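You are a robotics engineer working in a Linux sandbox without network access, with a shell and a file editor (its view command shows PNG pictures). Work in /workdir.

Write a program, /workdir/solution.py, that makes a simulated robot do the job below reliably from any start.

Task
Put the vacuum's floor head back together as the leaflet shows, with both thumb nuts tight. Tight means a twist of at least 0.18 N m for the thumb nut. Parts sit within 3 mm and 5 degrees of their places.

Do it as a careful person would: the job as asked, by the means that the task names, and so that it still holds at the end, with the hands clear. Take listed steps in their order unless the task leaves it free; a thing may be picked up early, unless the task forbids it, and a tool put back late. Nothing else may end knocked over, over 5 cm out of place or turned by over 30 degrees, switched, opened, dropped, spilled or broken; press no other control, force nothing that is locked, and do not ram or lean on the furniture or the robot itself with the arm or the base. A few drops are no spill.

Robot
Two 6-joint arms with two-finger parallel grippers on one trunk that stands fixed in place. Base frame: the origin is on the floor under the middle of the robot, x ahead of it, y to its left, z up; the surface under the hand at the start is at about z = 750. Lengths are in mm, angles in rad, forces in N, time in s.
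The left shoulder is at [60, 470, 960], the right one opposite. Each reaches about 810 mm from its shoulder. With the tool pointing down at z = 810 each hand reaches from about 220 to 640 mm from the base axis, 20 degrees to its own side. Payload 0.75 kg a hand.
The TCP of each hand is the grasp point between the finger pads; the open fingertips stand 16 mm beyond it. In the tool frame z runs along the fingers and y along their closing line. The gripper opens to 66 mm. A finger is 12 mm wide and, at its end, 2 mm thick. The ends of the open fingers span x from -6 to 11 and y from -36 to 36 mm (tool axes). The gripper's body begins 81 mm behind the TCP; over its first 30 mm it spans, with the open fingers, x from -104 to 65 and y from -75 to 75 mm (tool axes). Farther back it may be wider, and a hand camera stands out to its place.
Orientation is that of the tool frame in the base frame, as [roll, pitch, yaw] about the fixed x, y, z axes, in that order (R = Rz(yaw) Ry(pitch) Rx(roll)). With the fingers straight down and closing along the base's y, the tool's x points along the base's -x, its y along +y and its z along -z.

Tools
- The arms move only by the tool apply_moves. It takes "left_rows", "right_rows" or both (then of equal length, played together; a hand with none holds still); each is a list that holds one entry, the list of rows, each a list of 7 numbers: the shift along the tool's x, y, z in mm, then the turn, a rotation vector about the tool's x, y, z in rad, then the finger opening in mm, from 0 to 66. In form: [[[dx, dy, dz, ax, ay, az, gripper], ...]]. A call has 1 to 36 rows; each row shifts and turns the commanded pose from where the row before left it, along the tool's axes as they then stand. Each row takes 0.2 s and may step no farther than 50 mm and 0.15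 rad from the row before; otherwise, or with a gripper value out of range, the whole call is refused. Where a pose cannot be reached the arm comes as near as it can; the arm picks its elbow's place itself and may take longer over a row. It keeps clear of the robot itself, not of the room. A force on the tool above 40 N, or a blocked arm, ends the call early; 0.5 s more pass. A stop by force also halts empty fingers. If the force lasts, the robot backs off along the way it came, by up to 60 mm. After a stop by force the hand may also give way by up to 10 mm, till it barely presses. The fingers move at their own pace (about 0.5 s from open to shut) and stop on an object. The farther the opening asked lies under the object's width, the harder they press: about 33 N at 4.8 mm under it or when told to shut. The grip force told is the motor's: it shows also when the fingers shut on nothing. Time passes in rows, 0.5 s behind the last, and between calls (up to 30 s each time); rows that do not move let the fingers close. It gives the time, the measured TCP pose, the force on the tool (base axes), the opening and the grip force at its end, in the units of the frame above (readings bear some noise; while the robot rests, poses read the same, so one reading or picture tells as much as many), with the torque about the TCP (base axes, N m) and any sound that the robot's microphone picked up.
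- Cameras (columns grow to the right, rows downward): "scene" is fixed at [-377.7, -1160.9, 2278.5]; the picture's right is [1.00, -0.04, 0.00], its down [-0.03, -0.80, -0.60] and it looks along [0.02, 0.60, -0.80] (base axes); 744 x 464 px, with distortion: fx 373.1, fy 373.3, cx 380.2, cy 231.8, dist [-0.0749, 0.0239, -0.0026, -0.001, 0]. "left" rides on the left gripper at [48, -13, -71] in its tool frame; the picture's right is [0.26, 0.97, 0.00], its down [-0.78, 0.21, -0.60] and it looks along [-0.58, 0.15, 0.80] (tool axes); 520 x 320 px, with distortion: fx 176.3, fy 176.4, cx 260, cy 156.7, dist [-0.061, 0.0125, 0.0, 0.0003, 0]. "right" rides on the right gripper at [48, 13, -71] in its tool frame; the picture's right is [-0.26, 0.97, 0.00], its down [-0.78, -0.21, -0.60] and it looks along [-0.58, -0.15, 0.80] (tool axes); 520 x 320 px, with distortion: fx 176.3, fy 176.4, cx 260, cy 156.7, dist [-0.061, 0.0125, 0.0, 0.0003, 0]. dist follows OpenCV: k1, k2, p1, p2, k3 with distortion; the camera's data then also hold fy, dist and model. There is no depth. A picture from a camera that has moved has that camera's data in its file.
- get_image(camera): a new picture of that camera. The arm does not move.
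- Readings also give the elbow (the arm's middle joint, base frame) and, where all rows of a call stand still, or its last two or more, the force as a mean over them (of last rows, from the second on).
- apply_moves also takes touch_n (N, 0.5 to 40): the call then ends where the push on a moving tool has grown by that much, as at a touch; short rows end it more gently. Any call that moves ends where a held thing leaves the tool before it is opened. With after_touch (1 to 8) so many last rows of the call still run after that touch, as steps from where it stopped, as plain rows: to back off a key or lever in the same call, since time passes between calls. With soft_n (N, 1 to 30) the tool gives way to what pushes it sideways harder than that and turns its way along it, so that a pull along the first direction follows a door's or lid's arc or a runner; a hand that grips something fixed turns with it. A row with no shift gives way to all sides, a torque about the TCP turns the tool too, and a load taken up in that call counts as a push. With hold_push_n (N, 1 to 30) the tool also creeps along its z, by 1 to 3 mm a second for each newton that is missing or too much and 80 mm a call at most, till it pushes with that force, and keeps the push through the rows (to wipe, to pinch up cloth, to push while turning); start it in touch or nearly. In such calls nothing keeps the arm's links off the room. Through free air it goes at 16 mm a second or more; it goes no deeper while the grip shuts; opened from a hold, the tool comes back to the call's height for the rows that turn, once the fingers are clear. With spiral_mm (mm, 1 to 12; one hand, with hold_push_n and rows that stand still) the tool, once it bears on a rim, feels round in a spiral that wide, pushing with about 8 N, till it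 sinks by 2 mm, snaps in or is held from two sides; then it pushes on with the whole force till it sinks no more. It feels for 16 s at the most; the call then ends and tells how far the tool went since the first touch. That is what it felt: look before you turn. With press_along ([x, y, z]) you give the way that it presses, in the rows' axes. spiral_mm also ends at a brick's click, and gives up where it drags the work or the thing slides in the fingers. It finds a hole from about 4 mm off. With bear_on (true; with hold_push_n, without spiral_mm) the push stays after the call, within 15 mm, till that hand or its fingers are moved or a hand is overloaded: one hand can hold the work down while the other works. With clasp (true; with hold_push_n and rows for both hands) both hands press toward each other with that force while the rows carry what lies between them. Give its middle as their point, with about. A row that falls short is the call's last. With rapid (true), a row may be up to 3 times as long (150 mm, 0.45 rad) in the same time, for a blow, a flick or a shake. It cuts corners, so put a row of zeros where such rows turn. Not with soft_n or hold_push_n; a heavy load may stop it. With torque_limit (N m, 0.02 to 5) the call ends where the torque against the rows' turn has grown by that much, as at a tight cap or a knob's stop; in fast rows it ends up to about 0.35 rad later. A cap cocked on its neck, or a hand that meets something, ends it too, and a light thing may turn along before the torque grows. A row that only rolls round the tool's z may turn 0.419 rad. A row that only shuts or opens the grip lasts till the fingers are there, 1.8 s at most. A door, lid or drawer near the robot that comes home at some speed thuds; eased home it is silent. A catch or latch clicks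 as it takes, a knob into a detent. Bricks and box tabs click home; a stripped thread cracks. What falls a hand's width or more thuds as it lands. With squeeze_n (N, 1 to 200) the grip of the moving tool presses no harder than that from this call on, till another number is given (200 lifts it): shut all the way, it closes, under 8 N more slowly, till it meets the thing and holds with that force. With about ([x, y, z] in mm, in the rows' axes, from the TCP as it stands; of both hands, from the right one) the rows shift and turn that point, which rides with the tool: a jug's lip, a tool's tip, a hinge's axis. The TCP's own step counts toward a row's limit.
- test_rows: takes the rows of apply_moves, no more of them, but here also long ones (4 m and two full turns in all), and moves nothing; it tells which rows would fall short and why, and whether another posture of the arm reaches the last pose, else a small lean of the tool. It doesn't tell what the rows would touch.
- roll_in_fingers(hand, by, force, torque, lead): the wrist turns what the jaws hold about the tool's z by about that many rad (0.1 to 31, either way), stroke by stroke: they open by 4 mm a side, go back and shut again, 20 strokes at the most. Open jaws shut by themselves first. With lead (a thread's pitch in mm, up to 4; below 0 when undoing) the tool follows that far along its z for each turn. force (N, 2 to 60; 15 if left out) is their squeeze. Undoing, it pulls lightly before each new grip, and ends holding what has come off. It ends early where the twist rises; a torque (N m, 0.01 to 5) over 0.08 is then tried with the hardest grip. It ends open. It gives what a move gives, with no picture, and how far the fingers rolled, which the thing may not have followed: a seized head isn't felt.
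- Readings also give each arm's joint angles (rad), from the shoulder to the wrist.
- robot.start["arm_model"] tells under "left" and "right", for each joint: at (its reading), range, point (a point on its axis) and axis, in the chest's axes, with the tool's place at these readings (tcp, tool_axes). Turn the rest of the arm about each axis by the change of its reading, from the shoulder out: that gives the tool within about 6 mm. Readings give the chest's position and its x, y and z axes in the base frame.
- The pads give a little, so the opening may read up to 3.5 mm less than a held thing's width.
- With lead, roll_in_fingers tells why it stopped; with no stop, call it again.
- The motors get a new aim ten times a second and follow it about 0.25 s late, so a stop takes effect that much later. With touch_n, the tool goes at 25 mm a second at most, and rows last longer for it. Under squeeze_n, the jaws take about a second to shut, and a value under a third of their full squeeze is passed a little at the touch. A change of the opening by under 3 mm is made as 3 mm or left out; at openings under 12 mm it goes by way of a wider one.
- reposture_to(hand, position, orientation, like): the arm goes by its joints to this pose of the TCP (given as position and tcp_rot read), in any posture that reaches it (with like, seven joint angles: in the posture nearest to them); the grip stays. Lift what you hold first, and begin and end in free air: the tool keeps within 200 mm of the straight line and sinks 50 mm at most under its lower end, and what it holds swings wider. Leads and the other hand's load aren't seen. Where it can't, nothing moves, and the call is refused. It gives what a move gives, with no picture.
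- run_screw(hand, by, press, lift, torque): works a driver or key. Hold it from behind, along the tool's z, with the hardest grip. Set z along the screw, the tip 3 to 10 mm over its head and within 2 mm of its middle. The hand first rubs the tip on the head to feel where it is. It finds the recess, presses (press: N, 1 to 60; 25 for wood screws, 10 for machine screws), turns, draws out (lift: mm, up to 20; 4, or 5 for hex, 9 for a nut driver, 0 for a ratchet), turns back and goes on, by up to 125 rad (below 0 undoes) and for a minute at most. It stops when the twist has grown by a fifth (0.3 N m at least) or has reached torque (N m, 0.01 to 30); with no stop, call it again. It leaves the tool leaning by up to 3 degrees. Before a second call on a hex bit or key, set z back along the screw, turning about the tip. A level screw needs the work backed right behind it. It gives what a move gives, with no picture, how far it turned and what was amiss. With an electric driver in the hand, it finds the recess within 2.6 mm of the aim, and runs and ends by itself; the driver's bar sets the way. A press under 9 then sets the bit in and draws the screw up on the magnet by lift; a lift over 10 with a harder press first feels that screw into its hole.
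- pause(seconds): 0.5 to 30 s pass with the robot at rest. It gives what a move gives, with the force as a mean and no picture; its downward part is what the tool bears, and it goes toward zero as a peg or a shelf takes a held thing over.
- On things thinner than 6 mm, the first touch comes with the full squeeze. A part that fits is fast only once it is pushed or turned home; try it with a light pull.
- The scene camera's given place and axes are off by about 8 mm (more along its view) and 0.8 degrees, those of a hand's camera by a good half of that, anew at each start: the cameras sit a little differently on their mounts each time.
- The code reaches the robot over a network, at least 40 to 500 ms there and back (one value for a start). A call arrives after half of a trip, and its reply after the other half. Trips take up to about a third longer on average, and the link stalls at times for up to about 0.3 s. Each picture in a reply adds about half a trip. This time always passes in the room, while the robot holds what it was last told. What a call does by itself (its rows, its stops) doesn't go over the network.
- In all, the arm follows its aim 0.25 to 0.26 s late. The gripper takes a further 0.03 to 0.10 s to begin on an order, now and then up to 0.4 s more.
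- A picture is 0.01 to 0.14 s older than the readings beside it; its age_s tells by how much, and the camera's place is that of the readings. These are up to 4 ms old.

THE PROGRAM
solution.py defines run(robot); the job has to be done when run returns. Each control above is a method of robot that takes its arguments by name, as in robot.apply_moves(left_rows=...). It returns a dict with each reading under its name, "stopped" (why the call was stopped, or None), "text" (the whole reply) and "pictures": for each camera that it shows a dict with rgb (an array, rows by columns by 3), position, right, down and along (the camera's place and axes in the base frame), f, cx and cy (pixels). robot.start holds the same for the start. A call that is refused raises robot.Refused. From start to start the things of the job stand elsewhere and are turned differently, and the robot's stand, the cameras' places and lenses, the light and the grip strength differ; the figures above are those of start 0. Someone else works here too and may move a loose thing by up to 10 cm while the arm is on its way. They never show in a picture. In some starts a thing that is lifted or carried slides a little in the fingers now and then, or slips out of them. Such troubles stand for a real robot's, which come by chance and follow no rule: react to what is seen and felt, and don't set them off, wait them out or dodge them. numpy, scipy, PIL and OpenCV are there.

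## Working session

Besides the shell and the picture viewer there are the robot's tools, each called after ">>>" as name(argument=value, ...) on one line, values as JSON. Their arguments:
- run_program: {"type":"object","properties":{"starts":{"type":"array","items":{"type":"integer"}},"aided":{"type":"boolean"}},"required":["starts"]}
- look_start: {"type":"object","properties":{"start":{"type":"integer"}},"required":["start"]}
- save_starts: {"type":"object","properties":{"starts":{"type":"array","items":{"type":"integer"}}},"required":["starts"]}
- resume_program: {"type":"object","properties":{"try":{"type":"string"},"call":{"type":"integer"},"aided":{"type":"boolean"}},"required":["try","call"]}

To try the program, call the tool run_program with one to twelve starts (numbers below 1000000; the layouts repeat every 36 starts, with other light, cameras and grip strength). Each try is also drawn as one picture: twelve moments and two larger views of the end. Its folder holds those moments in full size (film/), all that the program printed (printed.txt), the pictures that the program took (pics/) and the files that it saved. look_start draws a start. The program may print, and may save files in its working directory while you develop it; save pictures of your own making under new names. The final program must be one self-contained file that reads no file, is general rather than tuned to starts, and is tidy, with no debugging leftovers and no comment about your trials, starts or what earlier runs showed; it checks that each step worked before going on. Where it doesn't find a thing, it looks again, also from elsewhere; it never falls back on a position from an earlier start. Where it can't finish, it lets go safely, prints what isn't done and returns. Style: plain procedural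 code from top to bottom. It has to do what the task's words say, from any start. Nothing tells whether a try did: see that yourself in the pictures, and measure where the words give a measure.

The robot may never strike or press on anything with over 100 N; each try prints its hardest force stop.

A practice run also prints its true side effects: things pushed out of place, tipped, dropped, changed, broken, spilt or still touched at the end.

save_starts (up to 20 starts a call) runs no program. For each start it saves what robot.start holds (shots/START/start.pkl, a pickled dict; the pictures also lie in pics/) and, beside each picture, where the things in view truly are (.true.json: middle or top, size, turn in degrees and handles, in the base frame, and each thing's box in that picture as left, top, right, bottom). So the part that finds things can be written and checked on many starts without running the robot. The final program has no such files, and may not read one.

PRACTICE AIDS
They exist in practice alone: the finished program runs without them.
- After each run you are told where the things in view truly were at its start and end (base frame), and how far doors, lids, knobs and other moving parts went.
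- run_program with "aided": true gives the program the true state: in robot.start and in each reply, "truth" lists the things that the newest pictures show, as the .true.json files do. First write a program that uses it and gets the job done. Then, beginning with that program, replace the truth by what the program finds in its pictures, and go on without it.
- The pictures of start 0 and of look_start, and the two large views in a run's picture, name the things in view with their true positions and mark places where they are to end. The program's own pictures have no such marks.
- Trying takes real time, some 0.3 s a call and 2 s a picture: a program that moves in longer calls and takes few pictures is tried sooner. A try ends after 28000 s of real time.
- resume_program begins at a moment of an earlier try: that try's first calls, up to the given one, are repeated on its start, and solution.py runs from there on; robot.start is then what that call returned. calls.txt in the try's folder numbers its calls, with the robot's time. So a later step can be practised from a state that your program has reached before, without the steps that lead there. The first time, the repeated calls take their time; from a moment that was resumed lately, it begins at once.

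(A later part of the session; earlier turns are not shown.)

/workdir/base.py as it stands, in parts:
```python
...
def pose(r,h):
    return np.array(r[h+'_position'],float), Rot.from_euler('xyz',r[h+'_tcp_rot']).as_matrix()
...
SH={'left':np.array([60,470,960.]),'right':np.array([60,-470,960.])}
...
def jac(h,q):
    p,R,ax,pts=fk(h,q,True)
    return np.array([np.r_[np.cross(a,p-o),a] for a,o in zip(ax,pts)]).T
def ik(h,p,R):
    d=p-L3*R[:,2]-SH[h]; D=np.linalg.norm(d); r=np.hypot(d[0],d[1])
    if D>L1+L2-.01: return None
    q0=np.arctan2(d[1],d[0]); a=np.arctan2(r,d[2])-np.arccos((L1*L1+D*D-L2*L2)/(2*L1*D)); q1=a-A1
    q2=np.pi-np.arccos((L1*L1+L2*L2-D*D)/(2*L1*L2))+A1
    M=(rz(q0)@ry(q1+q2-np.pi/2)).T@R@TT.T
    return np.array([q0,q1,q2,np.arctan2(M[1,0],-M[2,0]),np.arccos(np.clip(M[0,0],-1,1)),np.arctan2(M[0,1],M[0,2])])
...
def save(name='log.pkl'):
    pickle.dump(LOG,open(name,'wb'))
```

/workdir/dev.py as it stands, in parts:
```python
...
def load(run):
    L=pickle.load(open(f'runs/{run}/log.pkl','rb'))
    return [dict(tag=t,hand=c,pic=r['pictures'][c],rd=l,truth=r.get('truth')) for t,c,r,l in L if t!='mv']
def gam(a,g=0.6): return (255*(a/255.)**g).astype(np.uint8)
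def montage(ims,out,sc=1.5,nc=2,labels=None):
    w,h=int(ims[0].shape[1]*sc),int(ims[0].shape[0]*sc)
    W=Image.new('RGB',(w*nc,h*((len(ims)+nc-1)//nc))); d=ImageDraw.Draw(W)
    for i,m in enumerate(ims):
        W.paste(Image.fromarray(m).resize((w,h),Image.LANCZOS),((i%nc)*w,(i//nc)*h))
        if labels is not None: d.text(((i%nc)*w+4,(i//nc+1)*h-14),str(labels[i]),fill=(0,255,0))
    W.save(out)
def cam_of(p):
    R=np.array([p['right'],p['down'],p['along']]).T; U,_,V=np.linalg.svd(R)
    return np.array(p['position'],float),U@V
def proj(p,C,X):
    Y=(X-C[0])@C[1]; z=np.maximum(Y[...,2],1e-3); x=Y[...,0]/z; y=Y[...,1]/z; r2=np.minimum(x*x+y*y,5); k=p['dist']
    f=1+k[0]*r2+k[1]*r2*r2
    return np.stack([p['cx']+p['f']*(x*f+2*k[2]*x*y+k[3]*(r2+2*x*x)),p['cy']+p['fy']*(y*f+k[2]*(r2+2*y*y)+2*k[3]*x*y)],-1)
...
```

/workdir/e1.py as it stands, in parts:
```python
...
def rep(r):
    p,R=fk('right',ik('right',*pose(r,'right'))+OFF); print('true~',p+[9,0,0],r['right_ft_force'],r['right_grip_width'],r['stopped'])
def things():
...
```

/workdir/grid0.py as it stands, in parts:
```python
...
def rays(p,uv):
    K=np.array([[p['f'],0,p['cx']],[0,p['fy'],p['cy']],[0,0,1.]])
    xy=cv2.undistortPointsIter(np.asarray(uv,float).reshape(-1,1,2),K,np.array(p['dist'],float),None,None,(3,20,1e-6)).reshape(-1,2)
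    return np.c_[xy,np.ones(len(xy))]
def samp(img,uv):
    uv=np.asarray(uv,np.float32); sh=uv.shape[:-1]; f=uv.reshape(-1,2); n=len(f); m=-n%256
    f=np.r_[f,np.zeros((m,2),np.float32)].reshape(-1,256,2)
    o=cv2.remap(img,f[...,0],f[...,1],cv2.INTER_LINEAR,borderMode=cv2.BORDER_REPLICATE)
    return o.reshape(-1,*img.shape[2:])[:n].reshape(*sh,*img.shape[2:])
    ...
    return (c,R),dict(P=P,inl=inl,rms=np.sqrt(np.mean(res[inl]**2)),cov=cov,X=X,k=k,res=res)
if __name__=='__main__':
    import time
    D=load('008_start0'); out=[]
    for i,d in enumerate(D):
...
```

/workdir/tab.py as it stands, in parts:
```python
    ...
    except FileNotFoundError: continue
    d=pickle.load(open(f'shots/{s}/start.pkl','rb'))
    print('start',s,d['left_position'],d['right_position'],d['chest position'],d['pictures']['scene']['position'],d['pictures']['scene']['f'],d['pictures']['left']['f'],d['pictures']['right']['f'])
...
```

View /workdir/pics/a.png

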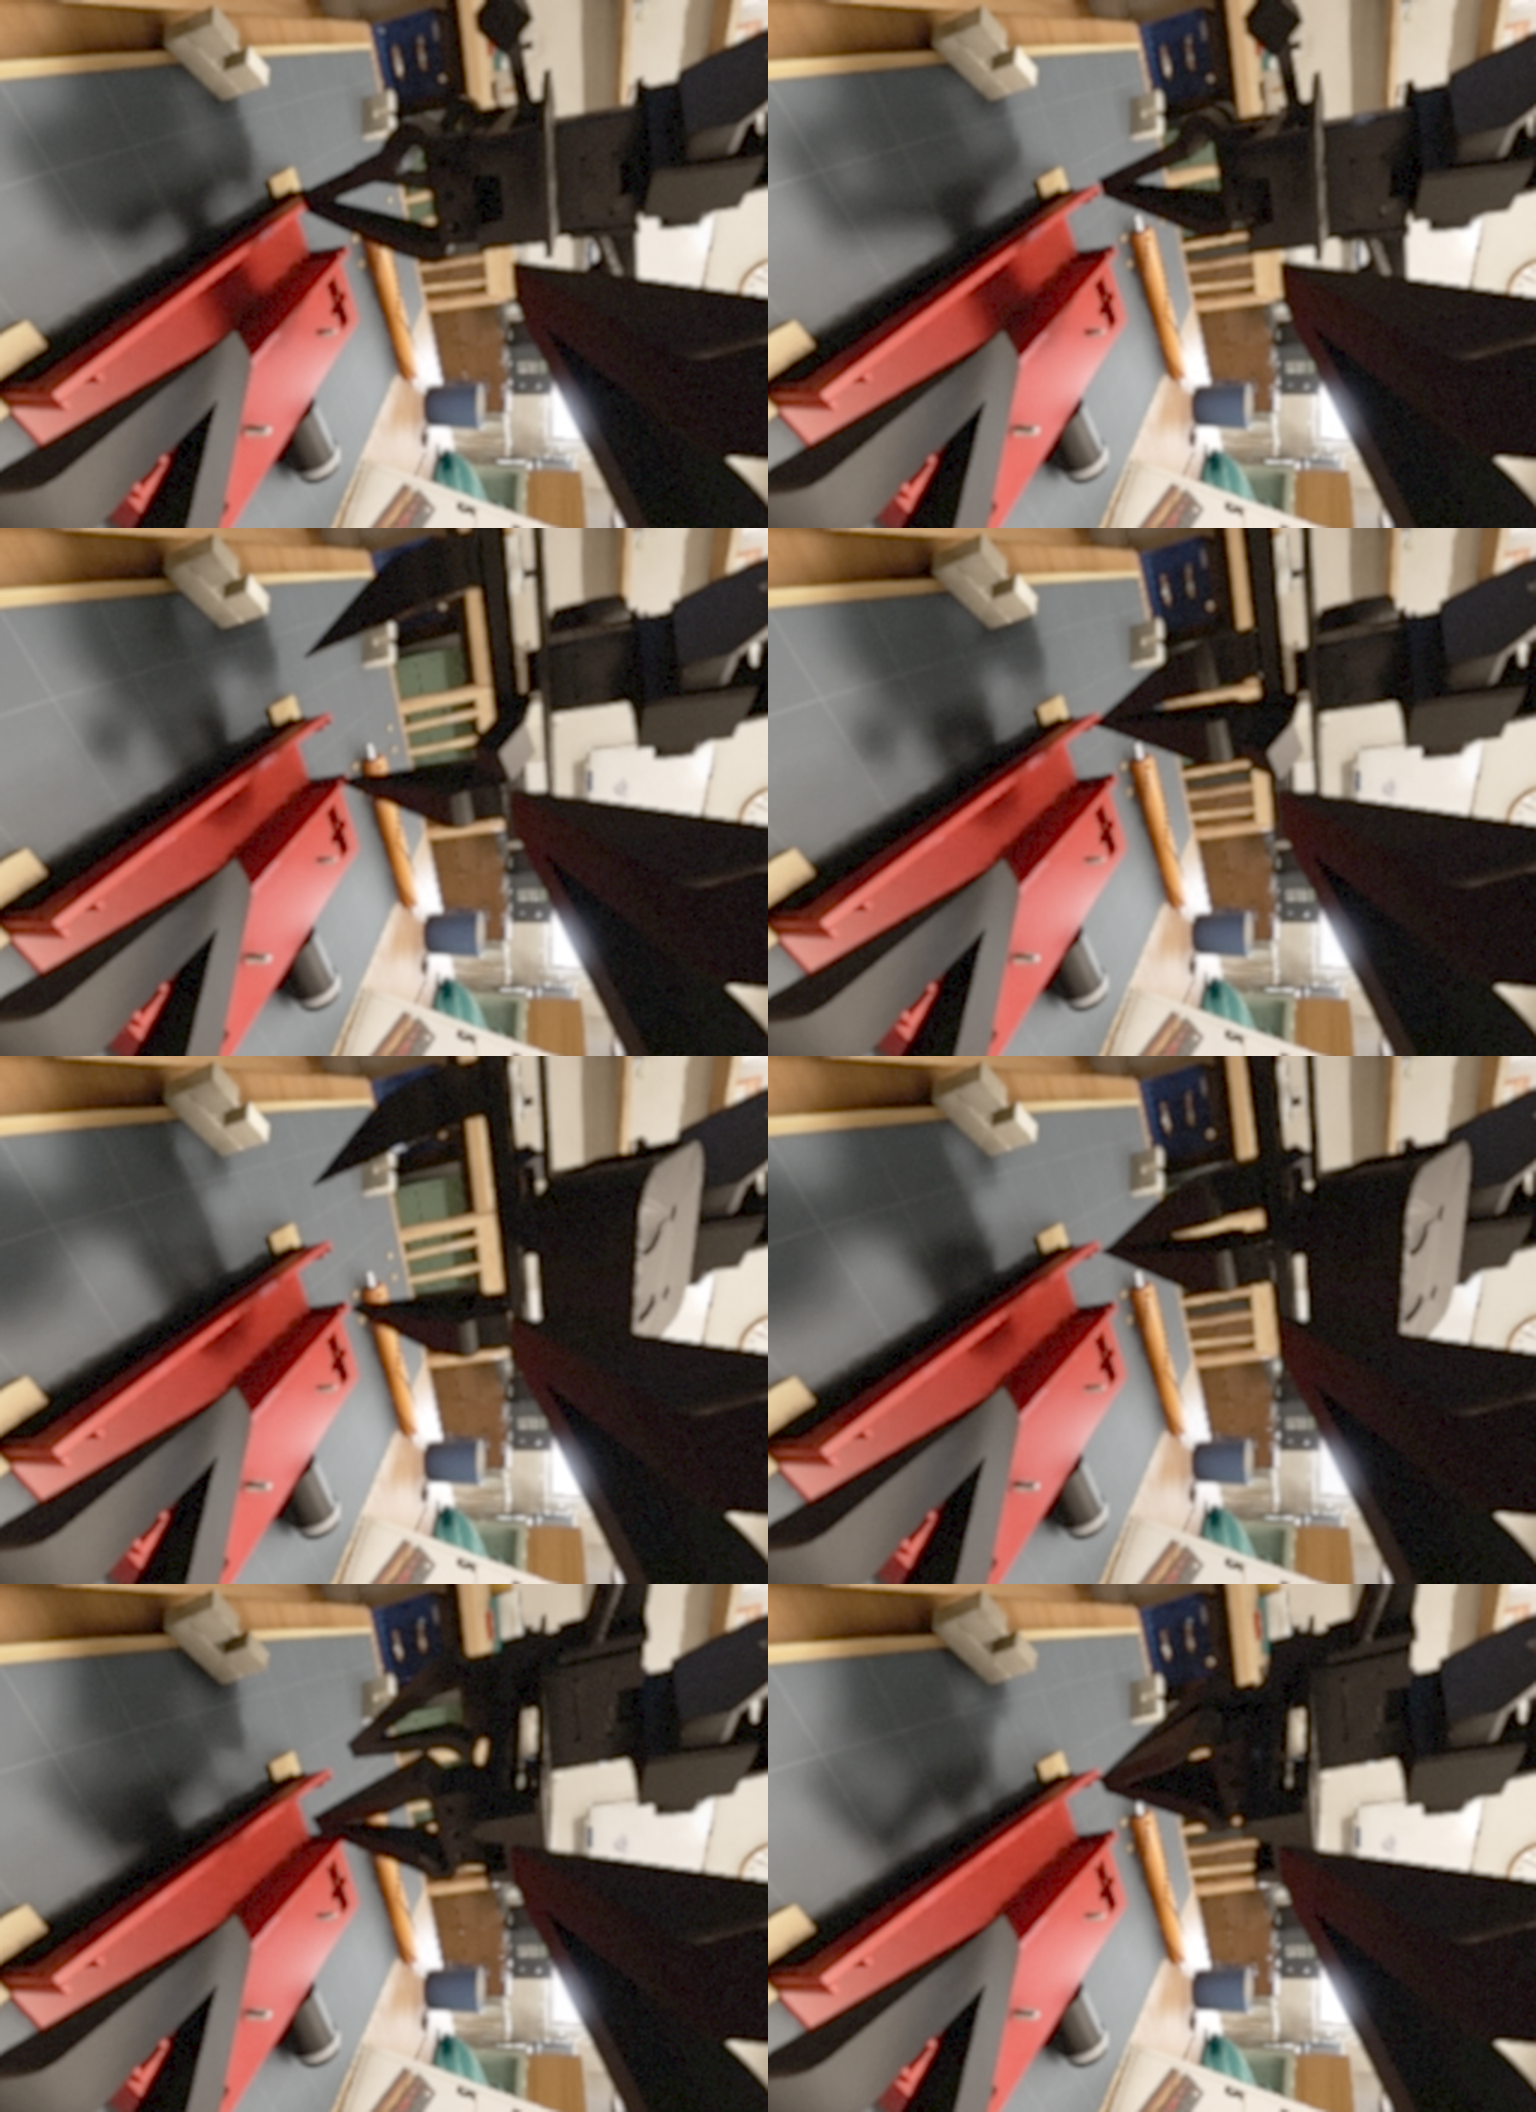

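```bash
cd /workdir && cat > f1.py <<'E'
from grid0 import *
from scipy.optimize import least_squares
import scipy.sparse as sp
D8=load('008_start0'); D9=load('009_start0')
st=pickle.load(open('shots/0/start.pkl','rb'))
NOM={}
for h in SH:
    T=[]
    for s in range(36):
        d=pickle.load(open(f'shots/{s}/start.pkl','rb')); p,R=pose(d,h); c,Rc=cam_of(d['pictures'][h]); T.append(np.r_[R.T@(c-p),Rot.from_matrix(R.T@Rc).as_rotvec()])
    T=np.array(T); print(h,T.mean(0).round(4).tolist(),T.std(0).round(4).tolist()); NOM[h]=(T.mean(0)[:3],Rot.from_rotvec(T.mean(0)[3:]).as_matrix())
def lines(g,w,n=14):
    a1,a2,t0,x1,t1,x2,t2,tz=g; X=[];T=[];O=[]
    for s in (1,-1):
        A=np.array([a1,s*(w/2+t0),16]);B=np.array([x1,s*(w/2+t1),-15]);C=np.array([-a2,s*w/2,16]);Dd=np.array([x2,s*(w/2+t2),-40]);A0=np.array([a1,s*(w/2+tz),16])
        for P,Q,k,o in ((A,B,n,[1,0,0]),(C,Dd,n,[-1,0,0]),(A0,C,4,[0,0,1])):
            t=np.linspace(.08,1,k) if k>4 else np.linspace(.25,.75,4)
            X.append(P+t[:,None]*(Q-P)); T.append(np.tile((Q-P)/np.linalg.norm(Q-P),(k,1))); O.append(np.tile(o,(k,1)))
    return np.vstack(X),np.vstack(T),np.vstack(O)
def cam(h,m): return NOM[h][0]+m[:3],Rot.from_rotvec(m[3:]/1000).as_matrix()@NOM[h][1]
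def ctl(p,C,L):
    uv=proj(p,C,L[0]); t=proj(p,C,L[0]+L[1]*.2)-uv; n=t[:,::-1]*[1,-1]; n/=np.linalg.norm(n,axis=1)[:,None]
    n*=np.sign(((proj(p,C,L[0]+L[2]*.2)-uv)*n).sum(1))[:,None]
    return uv,n
def edge(img,uv,n,rng):
    s=np.arange(-rng-1,rng+1.01,.25); tg=n[:,::-1]*[1,-1]
    pr=sum(samp(img,(uv+k*tg)[:,None]+s[None,:,None]*n[:,None]) for k in (-1,0,1))/3
    g=pr[:,8:]-pr[:,:-8]; s=s[4:-4]; j=np.clip(g.argmax(1),1,len(s)-2); I=np.arange(len(j)); a,b,c=g[I,j-1],g[I,j],g[I,j+1]
    return s[j]+np.clip(.125*(a-c)/np.minimum(a-2*b+c,-1e-6),-.25,.25),b
if __name__=='__main__':
    g=np.array([5,5,1,20,12,-25,0,0.]); V=[]
    for k,h in enumerate(SH):
        a=np.mean([d['pic']['rgb'] for d in D8 if d['hand']==h],0).mean(2).astype(np.float32); V.append((k,h,D8[0]['pic'],a,66))
        for i in range(5):
            ds=[D9[12*k+i],D9[12*k+6+i]]; V.append((k,h,ds[0]['pic'],np.mean([d['pic']['rgb'] for d in ds],0).mean(2).astype(np.float32),ds[0]['rd'][h+'_grip_width']))
    # hand-picked points for a first guess
    pts={'left':[(205,98),(204,116),(331,130),(323,144)],'right':[(196,139),(203,152),(313,109),(314,125)]}
    up={'left':[(100,104),(420,177)],'right':[(120,183),(420,124)]}; inn={'left':[(130,260),(354,280)],'right':[(180,270),(375,260)]}
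    def r0(x):
        o=[]
        for k,h in enumerate(SH):
            C=cam(h,x[8+6*k:14+6*k]); p=D8[0]['pic']; G=x[:8]
            X=np.array([[G[0],-33-G[2],16],[-G[1],-33,16],[G[0],33+G[2],16],[-G[1],33,16]]); o+=list((proj(p,C,X)-pts[h]).ravel())
            for j,s in enumerate((-1,1)):
                for P,Q,u in ((X[2*j],[G[3],s*(33+G[4]),-15],up[h][j]),(X[2*j+1],[G[5],s*(33+G[6]),-40],inn[h][j])):
                    N=np.cross(P-C[0],np.array(Q)-C[0])@C[1]; o.append(rays(p,[u])[0]@N/np.linalg.norm(N[:2])*176)
        return np.r_[o,x[8:]/np.tile([2.5]*3+[5]*3,2),(x[:8]-g)/20]
    s=least_squares(r0,np.r_[g,np.zeros(12)]); x=s.x; print(x,np.abs(s.fun).max())
    for rng in (5,4,3,2,2):
        Ms=[]
        for k,h,p,a,w in V:
            uv,n=ctl(p,cam(h,x[8+6*k:14+6*k]),lines(x[:8],w)); off,b=edge(cv2.GaussianBlur(a,(0,0),.6),uv,n,rng); Ms.append((uv+off[:,None]*n,n,np.clip(b/15,0,1)))
        def r1(x): return np.r_[np.concatenate([((proj(p,cam(h,x[8+6*k:14+6*k]),lines(x[:8],w)[0])-M[0])*M[1]).sum(1)*M[2] for (k,h,p,a,w),M in zip(V,Ms)]),x[8:]/np.tile([2.5]*3+[5]*3,2)*.5,(x[:8]-g)/50]
        s=least_squares(r1,x,loss='cauchy',f_scale=.5); x=s.x; print(x,np.median(np.abs(s.fun)))
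    pickle.dump((x,NOM),open('f1.pkl','wb')); ims=[]
    for k,h,p,a,w in V[1:6:2]+V[7::2]:
        im=cv2.resize(gam(np.dstack([a]*3),.5),None,fx=2,fy=2)
        for u in proj(p,cam(h,x[8+6*k:14+6*k]),lines(x[:8],w)[0]): cv2.circle(im,tuple(int(round(v)) for v in u*2+.5),1,(255,0,0),-1)
        ims.append(im[120:])
    montage(ims,'pics/a.png',.75,2)
E
python f1.py
```

```text
left [47.1934, -11.4221, -71.2952, -0.5437, -0.4183, 1.2644] [0.1719, 0.1454, 0.1203, 0.0011, 0.0011, 0.0012]
right [48.3973, 13.0136, -71.4645, -0.4483, -0.5823, 1.7591] [0.2167, 0.1347, 0.2032, 0.0012, 0.0013, 0.0011]
[ 11.04  -1.71   0.28  16.07  17.44 -16.59   4.15   0.    -3.26  -2.78   3.88   4.14   0.86   1.75   2.99   2.75   0.31  -0.24  -0.16   1.95] 1.5506184849641649
[  8.96   0.55   2.4   15.33  15.06 -21.24   5.67  -0.03  -4.89  -3.64   3.29  -2.78  -1.51   1.96   1.13   2.9   -0.26   2.55   1.71   6.76] 0.10968436864903575
[  9.11   0.51   2.08  15.21  15.52 -21.36   5.73  -0.06  -4.86  -3.66   3.32  -2.91  -1.73   1.98   1.14   2.92  -0.19   2.83   1.73   6.82] 0.11212148566621533
[  9.11   0.51   2.03  15.2   15.5  -21.36   5.72  -0.05  -4.88  -3.67   3.3   -2.98  -1.53   1.92   1.14   2.95  -0.2    2.99   1.56   7.17] 0.10777396175742994
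[  9.1    0.51   2.05  15.2   15.5  -21.33   5.71  -0.04  -4.87  -3.65   3.28  -2.82  -1.6    2.05   1.14   2.93  -0.21   2.93   1.65   7.  ] 0.10599333080552956
[  9.1    0.51   2.07  15.21  15.5  -21.35   5.73  -0.05  -4.86  -3.66   3.31  -2.98  -1.69   1.96   1.14   2.92  -0.21   2.75   1.72   6.92] 0.10178390179070038
```

View /workdir/pics/a.png

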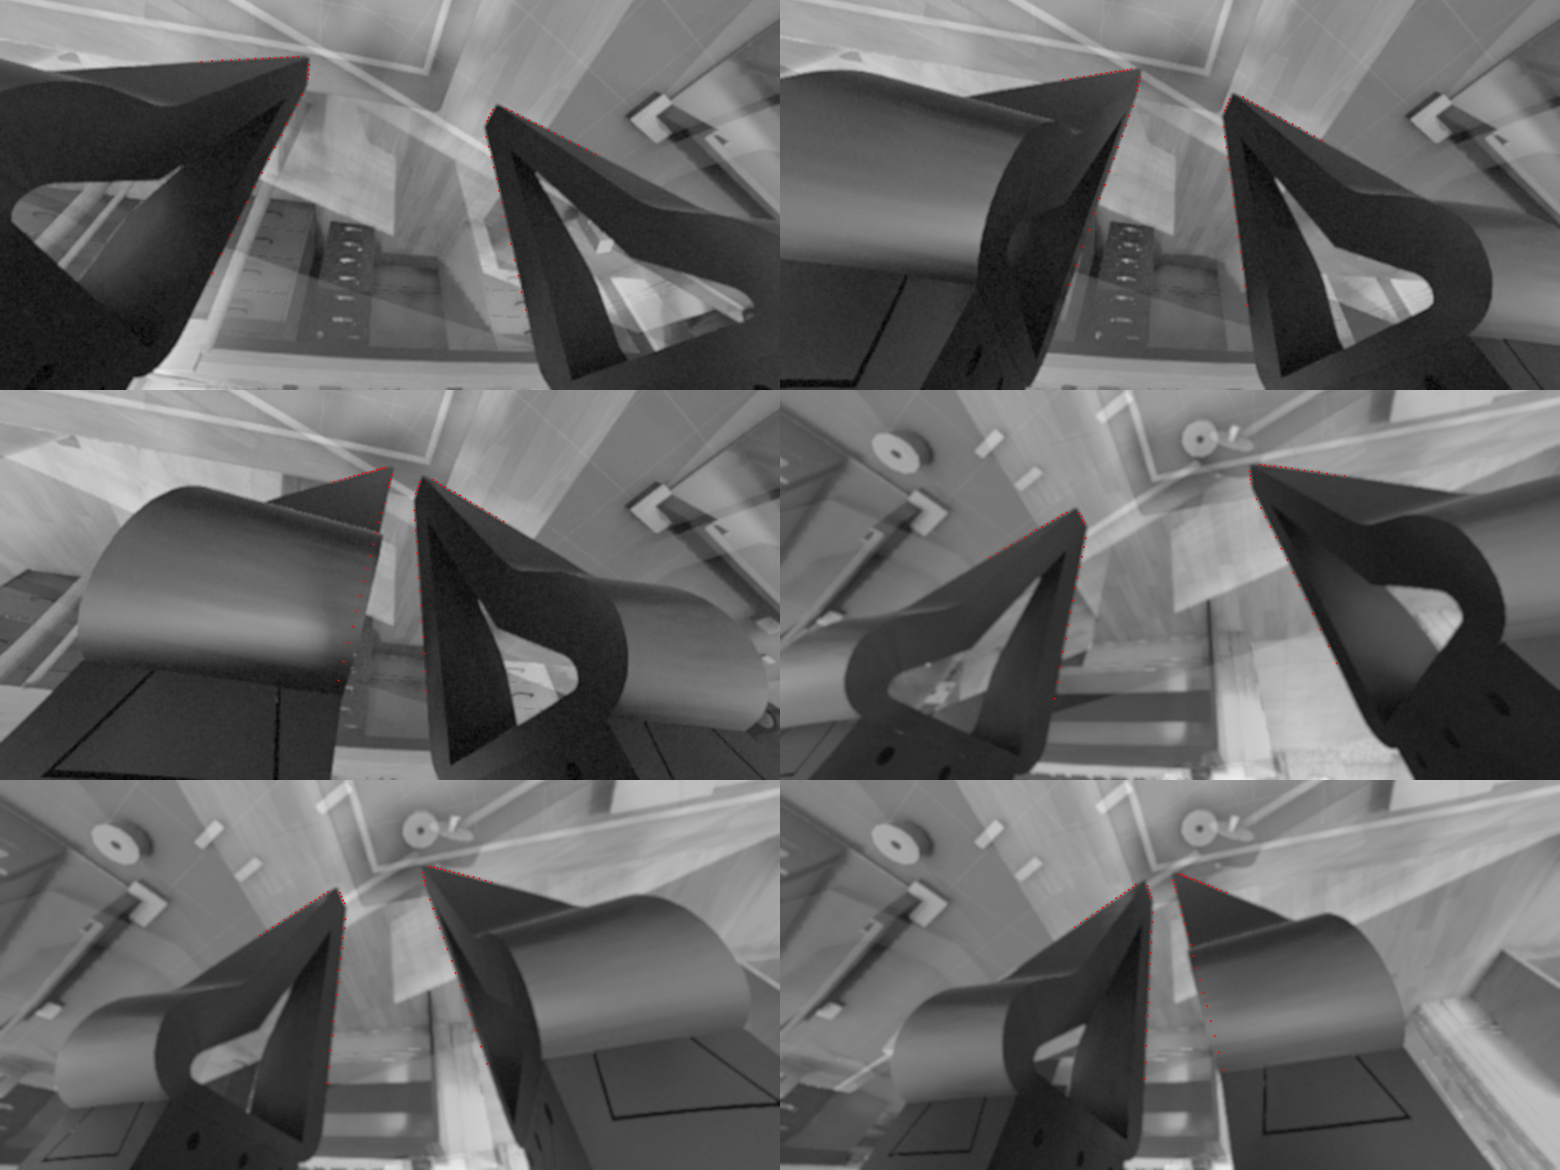

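```bash
cd /workdir && cat > f2.py <<'E'
from f1 import *
x,_=pickle.load(open('f1.pkl','rb')); G=x[:8]; out=[]; ims=[]
for s in range(36):
    d=pickle.load(open(f'shots/{s}/start.pkl','rb'))
    for h in SH:
        p=d['pictures'][h]; a=cv2.GaussianBlur(np.log(p['rgb'].astype(np.float32).max(2)+15),(0,0),.8); L=lines(G,d[h+'_grip_width'])
        uv,n=ctl(p,cam(h,np.zeros(6)),L); g=np.arange(-10,10.1,1.); S3=np.stack(np.meshgrid(g,g,g),-1).reshape(-1,3)
        U=proj(p,cam(h,np.zeros(6)),L[0][None]-S3[:,None]); sc=np.clip(samp(a,U+1.5*n)-samp(a,U-1.5*n),-.5,.7).mean(1)
        m=np.r_[S3[sc.argmax()],0,0,0]; a=cv2.GaussianBlur(p['rgb'].astype(np.float32).mean(2),(0,0),.6)
        for rng in (3,2,1.5):
            uv,n=ctl(p,cam(h,m),L); off,b=edge(a,uv,n,rng); U=uv+off[:,None]*n; w=np.clip(b/15,0,1)
            r=least_squares(lambda m:np.r_[((proj(p,cam(h,m),L[0])-U)*n).sum(1)*w,m/np.array([2.5]*3+[5]*3)*.3],m,loss='cauchy',f_scale=.4); m=r.x
        out.append(np.r_[m,np.median(np.abs(r.fun)),sc.max()])
        if s<12 and (s+(h=='left'))%2: ims.append(p['rgb'])
out=np.array(out); print(out[:24]); print(out[::2].mean(0),out[1::2].mean(0),out.std(0),np.abs(out).max(0),out[:,7].min())
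montage(ims,'pics/a.png',1,3)
E
python f2.py
```

```text
left [47.1934, -11.4221, -71.2952, -0.5437, -0.4183, 1.2644] [0.1719, 0.1454, 0.1203, 0.0011, 0.0011, 0.0012]
right [48.3973, 13.0136, -71.4645, -0.4483, -0.5823, 1.7591] [0.2167, 0.1347, 0.2032, 0.0012, 0.0013, 0.0011]
[[ -4.97  -3.71   3.52  -3.62  -0.92   1.86   0.11   0.67]
 [  0.94   3.22  -0.09   4.72   2.98   9.16   0.09   0.69]
 [ -0.34  -0.1    2.96  -0.06   6.36  -0.62   0.07   0.68]
 [  0.19  -3.22   4.03  -8.06   8.01   0.09   0.09   0.62]
 [  4.92   0.72   0.83  -7.27  -6.06  -9.86   0.11   0.7 ]
 [ -4.63  -6.83   8.03   8.65   2.89  -5.03   0.12   0.65]
 [  1.35  -3.53   7.78  -6.06   8.57  -2.25   0.14   0.68]
 [  0.15  -0.1   -3.06   1.19  -0.27  12.04   0.1    0.57]
 [  1.34  -4.43   1.11  -0.69   2.16  -5.74   0.11   0.67]
 [  2.67   3.73   2.65   0.86   6.59   1.74   0.08   0.64]
 [  1.34  -2.32   2.17  -7.46   3.47   1.36   0.1    0.7 ]
 [  1.51  -1.88  10.31  -6.74   3.46  17.37   0.12   0.55]
 [ -3.36  -7.39  -0.8   -6.29   0.81   3.54   0.1    0.66]
 [  4.08  -3.92  -3.07   0.41   7.56   5.89   0.1    0.66]
 [-10.     0.27   9.83   0.08   2.84  11.8    0.1    0.47]
 [ -8.7   -5.14  -4.86  -3.67   7.52 -14.17   0.13   0.51]
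 [ -1.58   0.18   1.16  -5.45   2.45  -4.73   0.12   0.7 ]
 [  1.06   2.12  -1.31  -0.27   6.74  -1.19   0.11   0.64]
 [  5.02   0.81   8.07   0.86   2.87  -3.43   0.1    0.69]
 [  6.27  -1.33  -6.47  -1.47   2.63   1.67   0.09   0.67]
 [  0.39   2.74   5.26  -2.82  -7.58  -8.54   0.13   0.64]
 [ -1.82  -0.56  -1.08   0.89   2.29   2.67   0.1    0.59]
 [ -0.93  -6.45  -1.18   0.74   0.59  -2.37   0.09   0.69]
 [ -2.22   0.73  -1.49   4.64   0.49   4.36   0.11   0.65]]
[ 0.73 -1.11  1.28 -3.18  3.41 -0.47  0.11  0.66] [ 0.27 -0.4   0.06  0.32  2.75  2.01  0.11  0.62] [3.92 3.27 4.08 5.08 4.54 8.32 0.02 0.05] [10.16  8.94 10.31 14.11 13.48 41.89  0.19  0.7 ] 0.4720214009284973
```

View /workdir/pics/a.png

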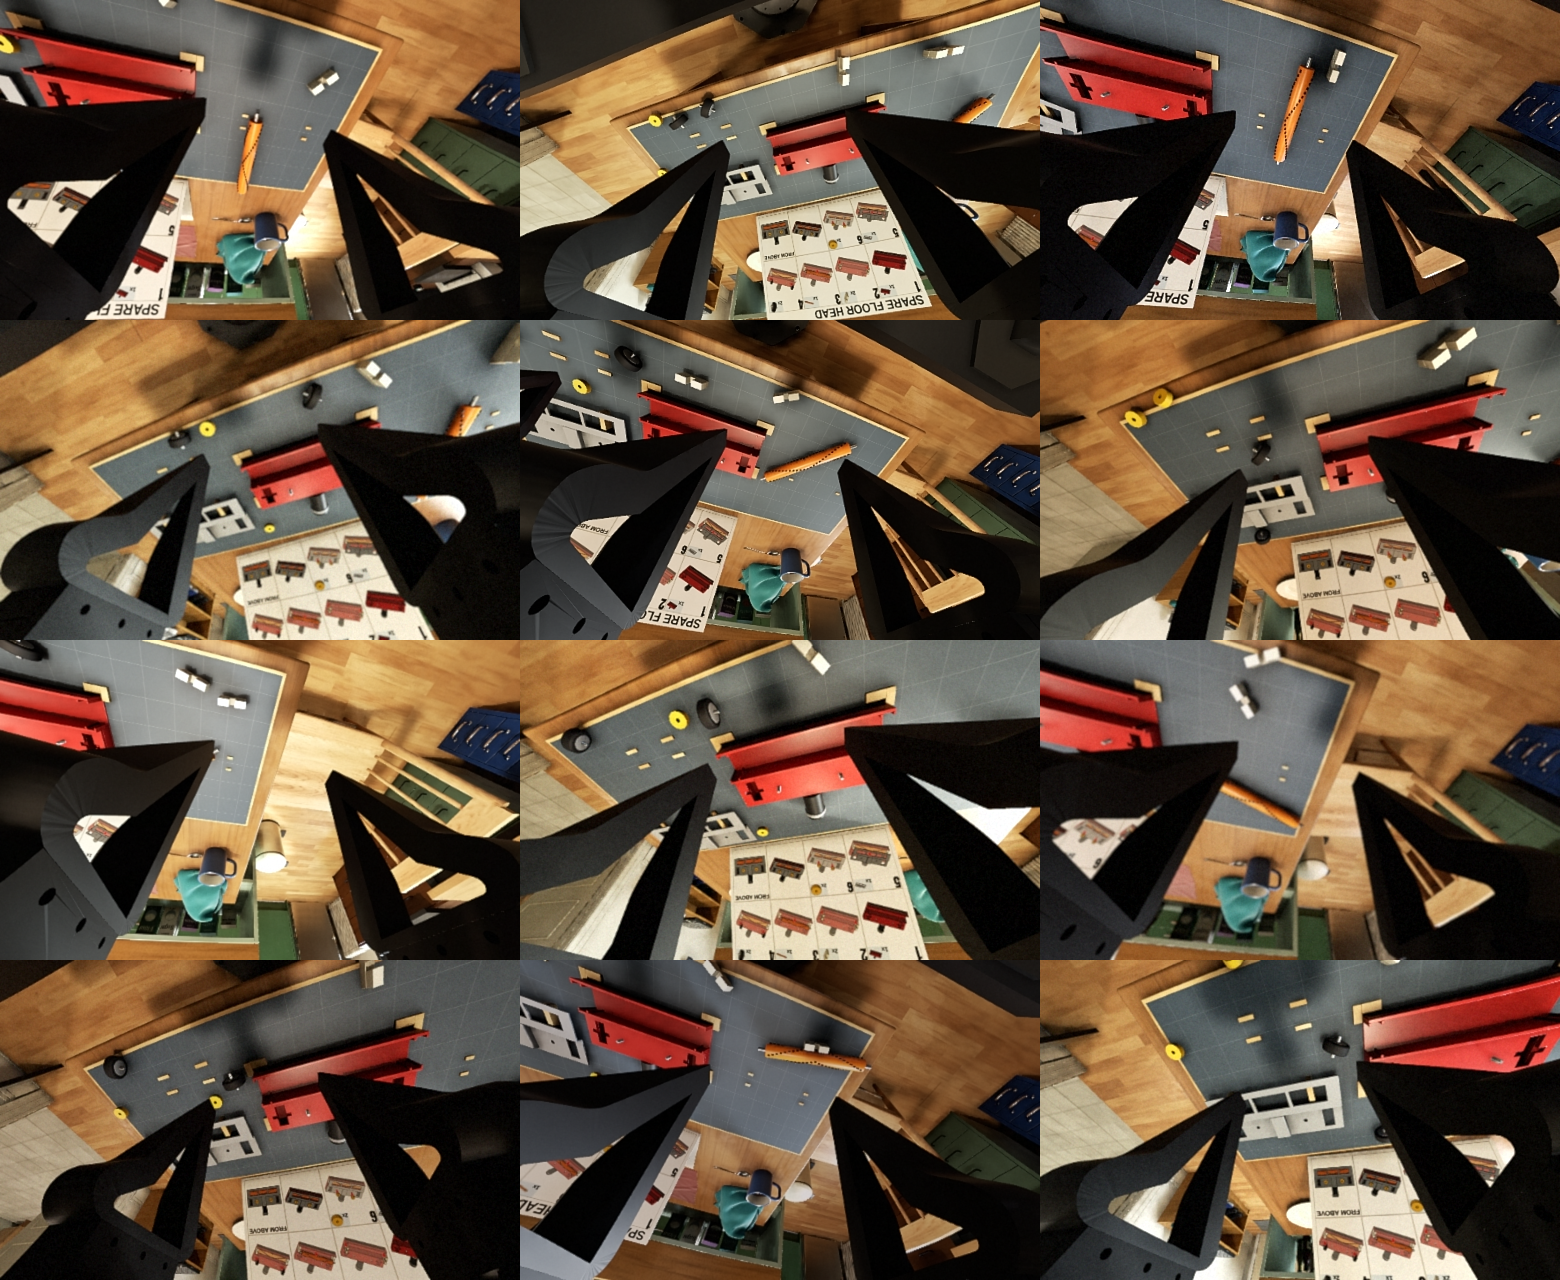

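```bash
cd /workdir && cat > f3.py <<'E'
from f1 import *
x,_=pickle.load(open('f1.pkl','rb'))
p=D8[0]['pic']; ims=[]
for k,h,s in ((1,'right',-1),(0,'left',1)):
    a=np.mean([d['pic']['rgb'] for d in D8 if d['hand']==h],0); a=(255*np.clip(a/110,0,1)**.6).astype(np.uint8)
    xs,zs=np.meshgrid(np.arange(-40,50,.2),np.arange(-75,25,.2)); X=np.stack([xs,s*(33+.102*(16-zs)),zs],-1)
    im=samp(a,proj(p,cam(h,x[8+6*k:14+6*k]),X)).copy()
    for i in range(-40,50,10):
        cv2.putText(im,str(i),((i+40)*5,10),0,.35,(0,0,255))
        for j in range(-70,25,10): cv2.circle(im,((i+40)*5,(j+75)*5),1,(0,255,0),-1); cv2.putText(im,str(j),(0,(j+75)*5),0,.35,(0,0,255))
    ims.append(im)
top=np.hstack(ims)
def hulls(w):
    out=[]
    for s in (1,-1):
        A=np.array([(-.5,0,16),(9.1,0,16),(-.5,2,16),(9.1,2,16),(-25,7,-50),(-25,28,-50),(20,26,-40),(21,5,-30),(20,9,-75),(-20,9,-75),(20,30,-75)],float)
        t=np.arange(12)*np.pi/6; B=np.array([(KX+KR*np.cos(a),y,KZ+KR*np.sin(a)) for a in t for y in (6,27)])
        out+=[(Q+[0,w/2,0])*[1,s,1] for Q in (A,B)]
    return out
KX,KZ,KR=24,-47,10
ims=[]
for k,h in enumerate(SH):
    for i in (0,2,4):
        d=D9[12*k+i]; im=gam(d['pic']['rgb'],.5).copy(); C=cam(h,x[8+6*k:14+6*k]); m=np.zeros((320,520),np.uint8)
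        for Q in hulls(d['rd'][h+'_grip_width']):
            I,J=np.triu_indices(len(Q),1); P=(Q[I][:,None]+np.linspace(0,1,12)[:,None]*(Q[J]-Q[I])[:,None]).reshape(-1,3); P=P[((P-C[0])@C[1])[:,2]>3]
            cv2.fillConvexPoly(m,cv2.convexHull(proj(p,C,P).clip(-3000,3000).astype(np.int32)),255)
        im[cv2.Canny(m,10,20)>0]=(255,0,0); ims.append(im)
bot=np.vstack([np.hstack(ims[:3]),np.hstack(ims[3:])])
Image.fromarray(np.vstack([np.pad(top,((0,0),(0,1560-top.shape[1]),(0,0))),bot])).save('pics/a.png')
E
python f3.py
```

```text
left [47.1934, -11.4221, -71.2952, -0.5437, -0.4183, 1.2644] [0.1719, 0.1454, 0.1203, 0.0011, 0.0011, 0.0012]
right [48.3973, 13.0136, -71.4645, -0.4483, -0.5823, 1.7591] [0.2167, 0.1347, 0.2032, 0.0012, 0.0013, 0.0011]
```

View /workdir/pics/a.png

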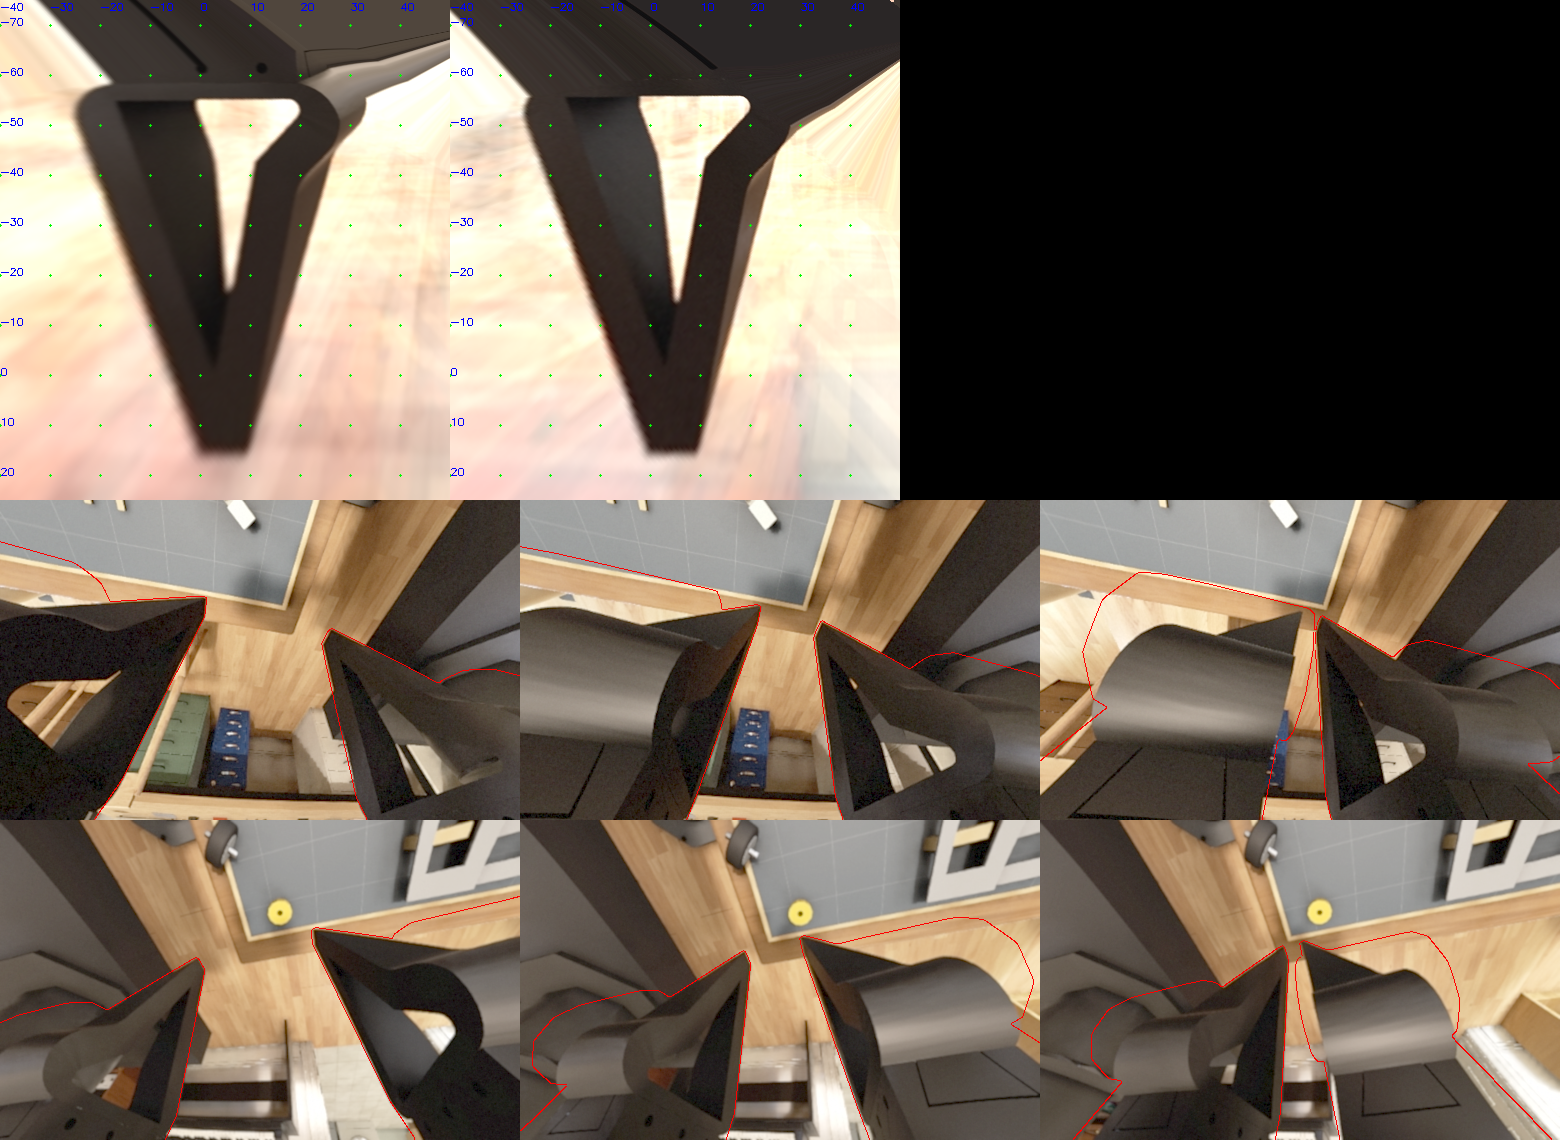

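```bash
cd /workdir && python - <<'E'
from dev import *
d=pickle.load(open('shots/0/start.pkl','rb'))
for j in d['arm_model']['right']['joints'] if 'joints' in d['arm_model']['right'] else d['arm_model']['right']: print(j)
print(list(d.keys())); print({k:(v if k!='rgb' else 0) for k,v in d['pictures']['left'].items()})
L=pickle.load(open('runs/008_start0/log.pkl','rb'))
for h in SH:
  A=[];B=[]
  for t,c,r,qc in L:
    if t=='mv' and c==h:
        q=ik(h,*pose(r,h)); tau=jac(h,q).T@np.r_[np.array(r[h+'_ft_force'])/1000,r[h+'_torque']]
        A.append((qc-q)*1000);B.append(tau)
  A=np.array(A);B=np.array(B)
  print(h); print(np.c_[A.round(0),B][:22])
print(L[0][2]['text'])
E
```

```text
at
range
point
axis
slides
tcp
tool_axes
['stopped', 'text', 'clock', 'left_position', 'left_tcp_rot', 'left_ft_force', 'left_torque', 'left_grip_width', 'left_grasp_force', 'left_joint angles', 'left_elbow', 'right_position', 'right_tcp_rot', 'right_ft_force', 'right_torque', 'right_grip_width', 'right_grasp_force', 'right_joint angles', 'right_elbow', 'chest position', 'chest axes', 'pictures', 'arm_model']
{'position': array([ 313.3,  201.4, 1102.3]), 'right': array([-0.25,  0.97,  0.02]), 'down': array([0.79, 0.2 , 0.59]), 'along': array([ 0.56,  0.16, -0.81]), 'f': 176.3, 'cx': 260.0, 'cy': 156.7, 'fy': 176.4, 'dist': array([-0.06,  0.01,  0.  ,  0.  ,  0.  ]), 'model': 'radial', 'age_s': 0.02, 'rgb': 0}
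left
[[  4.    -9.     9.     5.     2.     6.    -0.3   -0.21  -2.38  -0.3   -1.29  -0.1 ]
 [ -0.    -0.    -4.    -1.    -0.     0.    -0.23   1.8    4.58  -0.09   3.27   0.09]
 [ -0.    -3.     4.    -1.    -5.     1.     0.07   1.85   4.58   0.     3.28   0.1 ]
 [  3.     4.   -11.     1.     1.    12.    -0.87   2.76   5.09  -0.4    4.03  -0.11]
 [  3.     2.    10.     1.    -4.    11.    -0.4   -2.74  -1.77  -0.19  -0.37  -0.11]
 [  3.   -16.    -6.     1.    -0.     9.    -0.06   2.61   2.8   -0.07   1.56  -0.07]
 [  1.   -29.    19.    -1.    -8.     2.    -0.19  -0.42  -3.99  -0.02  -3.18   0.12]
 [  1.     5.    10.    -1.    -6.     2.     0.01  -1.39  -0.96   0.03  -0.12   0.09]
 [ -7.    -1.     6.    -2.   -10.    10.     0.1    0.34   2.5    0.03   1.87  -0.06]
 [ -6.   -31.     5.    -2.    -9.     7.    -0.03   2.38   1.14   0.01  -0.18  -0.08]
 [  2.   -26.    25.    -2.   -17.     8.     0.14   0.14  -3.49  -0.03  -2.68  -0.12]
 [  2.     3.    21.    -2.   -18.     4.    -0.29  -1.52  -1.28  -0.14  -0.29  -0.1 ]
 [  2.   -23.     2.    -2.   -10.     5.    -0.39   2.8    1.48  -0.12  -0.15  -0.06]
 [-10.    -2.     7.    -1.   -14.    -7.     0.57   1.76   4.35   0.31   3.47   0.12]
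 [ -9.    -3.    30.    -2.   -21.    -5.     0.04  -2.55  -1.82   0.16  -0.46   0.14]
 [ -6.    -8.    21.    -1.   -15.    11.     0.67  -0.07   0.59   0.07   0.62  -0.16]
 [ -5.   -32.    15.    -1.   -12.    11.     0.32   2.61   2.06   0.01   0.67  -0.08]
 [ -6.   -30.    25.    -4.   -14.    -9.    -0.02   0.18  -3.2    0.13  -2.84   0.13]
 [ -5.     2.    15.    -4.   -11.    -4.     0.46  -2.28  -1.67   0.29  -0.34   0.12]
 [ -6.    -8.    17.    -3.   -18.     8.    -0.04   2.35   4.89  -0.05   4.13  -0.09]
 [ -5.   -14.    21.    -3.   -13.    -7.     0.02   1.16   2.32  -0.02   1.92   0.07]
 [ -4.   -13.    20.    -3.   -13.    -5.     0.32   1.64   2.6    0.1    1.97   0.12]]
right
[[ -1.     7.    -4.    -7.    -9.    -8.     0.43   1.72   4.44   0.26   3.3    0.13]
 [ -1.     6.    -2.    -3.    -8.    -6.    -0.2    1.65   4.46   0.08   3.37   0.14]
 [  1.    10.   -14.    -3.    -1.    -2.     0.33   2.73   4.97   0.22   3.89   0.11]
 [  2.     3.    10.    -4.    -7.    -2.     0.12  -2.15  -1.78   0.08  -0.69   0.08]
 [  2.     1.    20.    -3.   -12.    -1.    -0.41  -2.18  -1.52  -0.06  -0.37   0.09]
 [  2.   -15.    -0.    -4.    -2.    -1.     0.22   2.85   2.85   0.12   1.49   0.08]
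 [ -1.   -26.    21.    -2.    -9.     6.    -0.34  -0.2   -3.71  -0.14  -3.04  -0.09]
 [ -1.     5.    15.    -3.    -8.     6.    -0.22  -1.92  -1.54  -0.06  -0.38  -0.05]
 [  3.    -1.     6.    -4.    -2.   -11.     0.34  -1.08  -2.16   0.18  -1.23   0.06]
 [  2.   -16.   -12.    -3.     4.    -9.    -0.6    2.69   1.54  -0.22   0.01   0.09]
 [ -0.   -10.    -2.    -2.     3.    -8.     0.28  -0.26  -3.73   0.07  -2.67   0.07]
 [  0.    11.     5.    -3.    -2.    -1.    -0.13  -2.05  -1.64   0.08  -0.31   0.14]
 [  0.    -9.   -20.    -4.    11.    -0.    -0.14   2.53   1.25   0.04  -0.19   0.08]
 [  1.    11.   -12.    -3.     1.     3.    -0.49   2.18   4.57  -0.23   3.4   -0.13]
 [  1.     5.    18.    -2.   -10.     3.    -0.41  -2.47  -1.56  -0.15  -0.23  -0.08]
 [  1.    -1.     3.    -6.     2.   -10.    -0.52  -0.27   0.03  -0.13   0.14   0.1 ]
 [  1.   -24.    -6.    -5.     4.    -7.    -0.04   3.13   1.44   0.03  -0.26   0.09]
 [  1.   -18.     5.    -1.    -1.    10.     0.16   0.32  -2.76   0.07  -2.53  -0.11]
 [  0.     8.    10.    -1.    -8.     6.    -0.7   -1.94  -1.46  -0.23  -0.31  -0.11]
 [  4.   -17.     7.    -4.     0.    -4.    -0.07  -0.28  -3.78   0.    -2.72   0.07]
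 [  5.   -15.   -16.    -4.    13.    -0.    -0.18   2.93   1.57  -0.05  -0.13   0.08]
 [  4.     8.    -8.    -3.     3.    -9.    -0.53   2.19   4.76  -0.11   3.69   0.11]]
clock: 1.8
left_position: [302.3, 376.9, 1000.2]
left_tcp_rot: [-3.136, 0.0, -3.138]
left_ft_force: [5.9, -3.9, 2.2]
left_torque: [0.06, 0.07, 0.1]
left_grip_width: 65.9
left_grasp_force: 0.1
left_joint angles: [0.363, -0.307, 0.0, 2.093, 0.005, 1.354, 0.367]
left_elbow: [27.7, 482.0, 1264.0]
right_position: [342.1, -80.7, 975.2]
right_tcp_rot: [-3.121, -0.01, -3.136]
right_ft_force: [-2.5, -4.2, -1.8]
right_torque: [0.13, -0.04, 0.03]
right_grip_width: 65.9
right_grasp_force: 0.1
right_joint angles: [0.944, 0.461, 0.0, 1.201, -0.003, 1.504, 0.939]
right_elbow: [169.0, -319.0, 1202.0]
left joints allow a turn about the tool's z of: [3.316, -2.618]
chest position: [0.1, -0.0, 960.0]
chest axes: [[1.0, 0.0, 0.0], [0.0, 1.0, 0.0], [0.0, 0.0, 1.0]]
```

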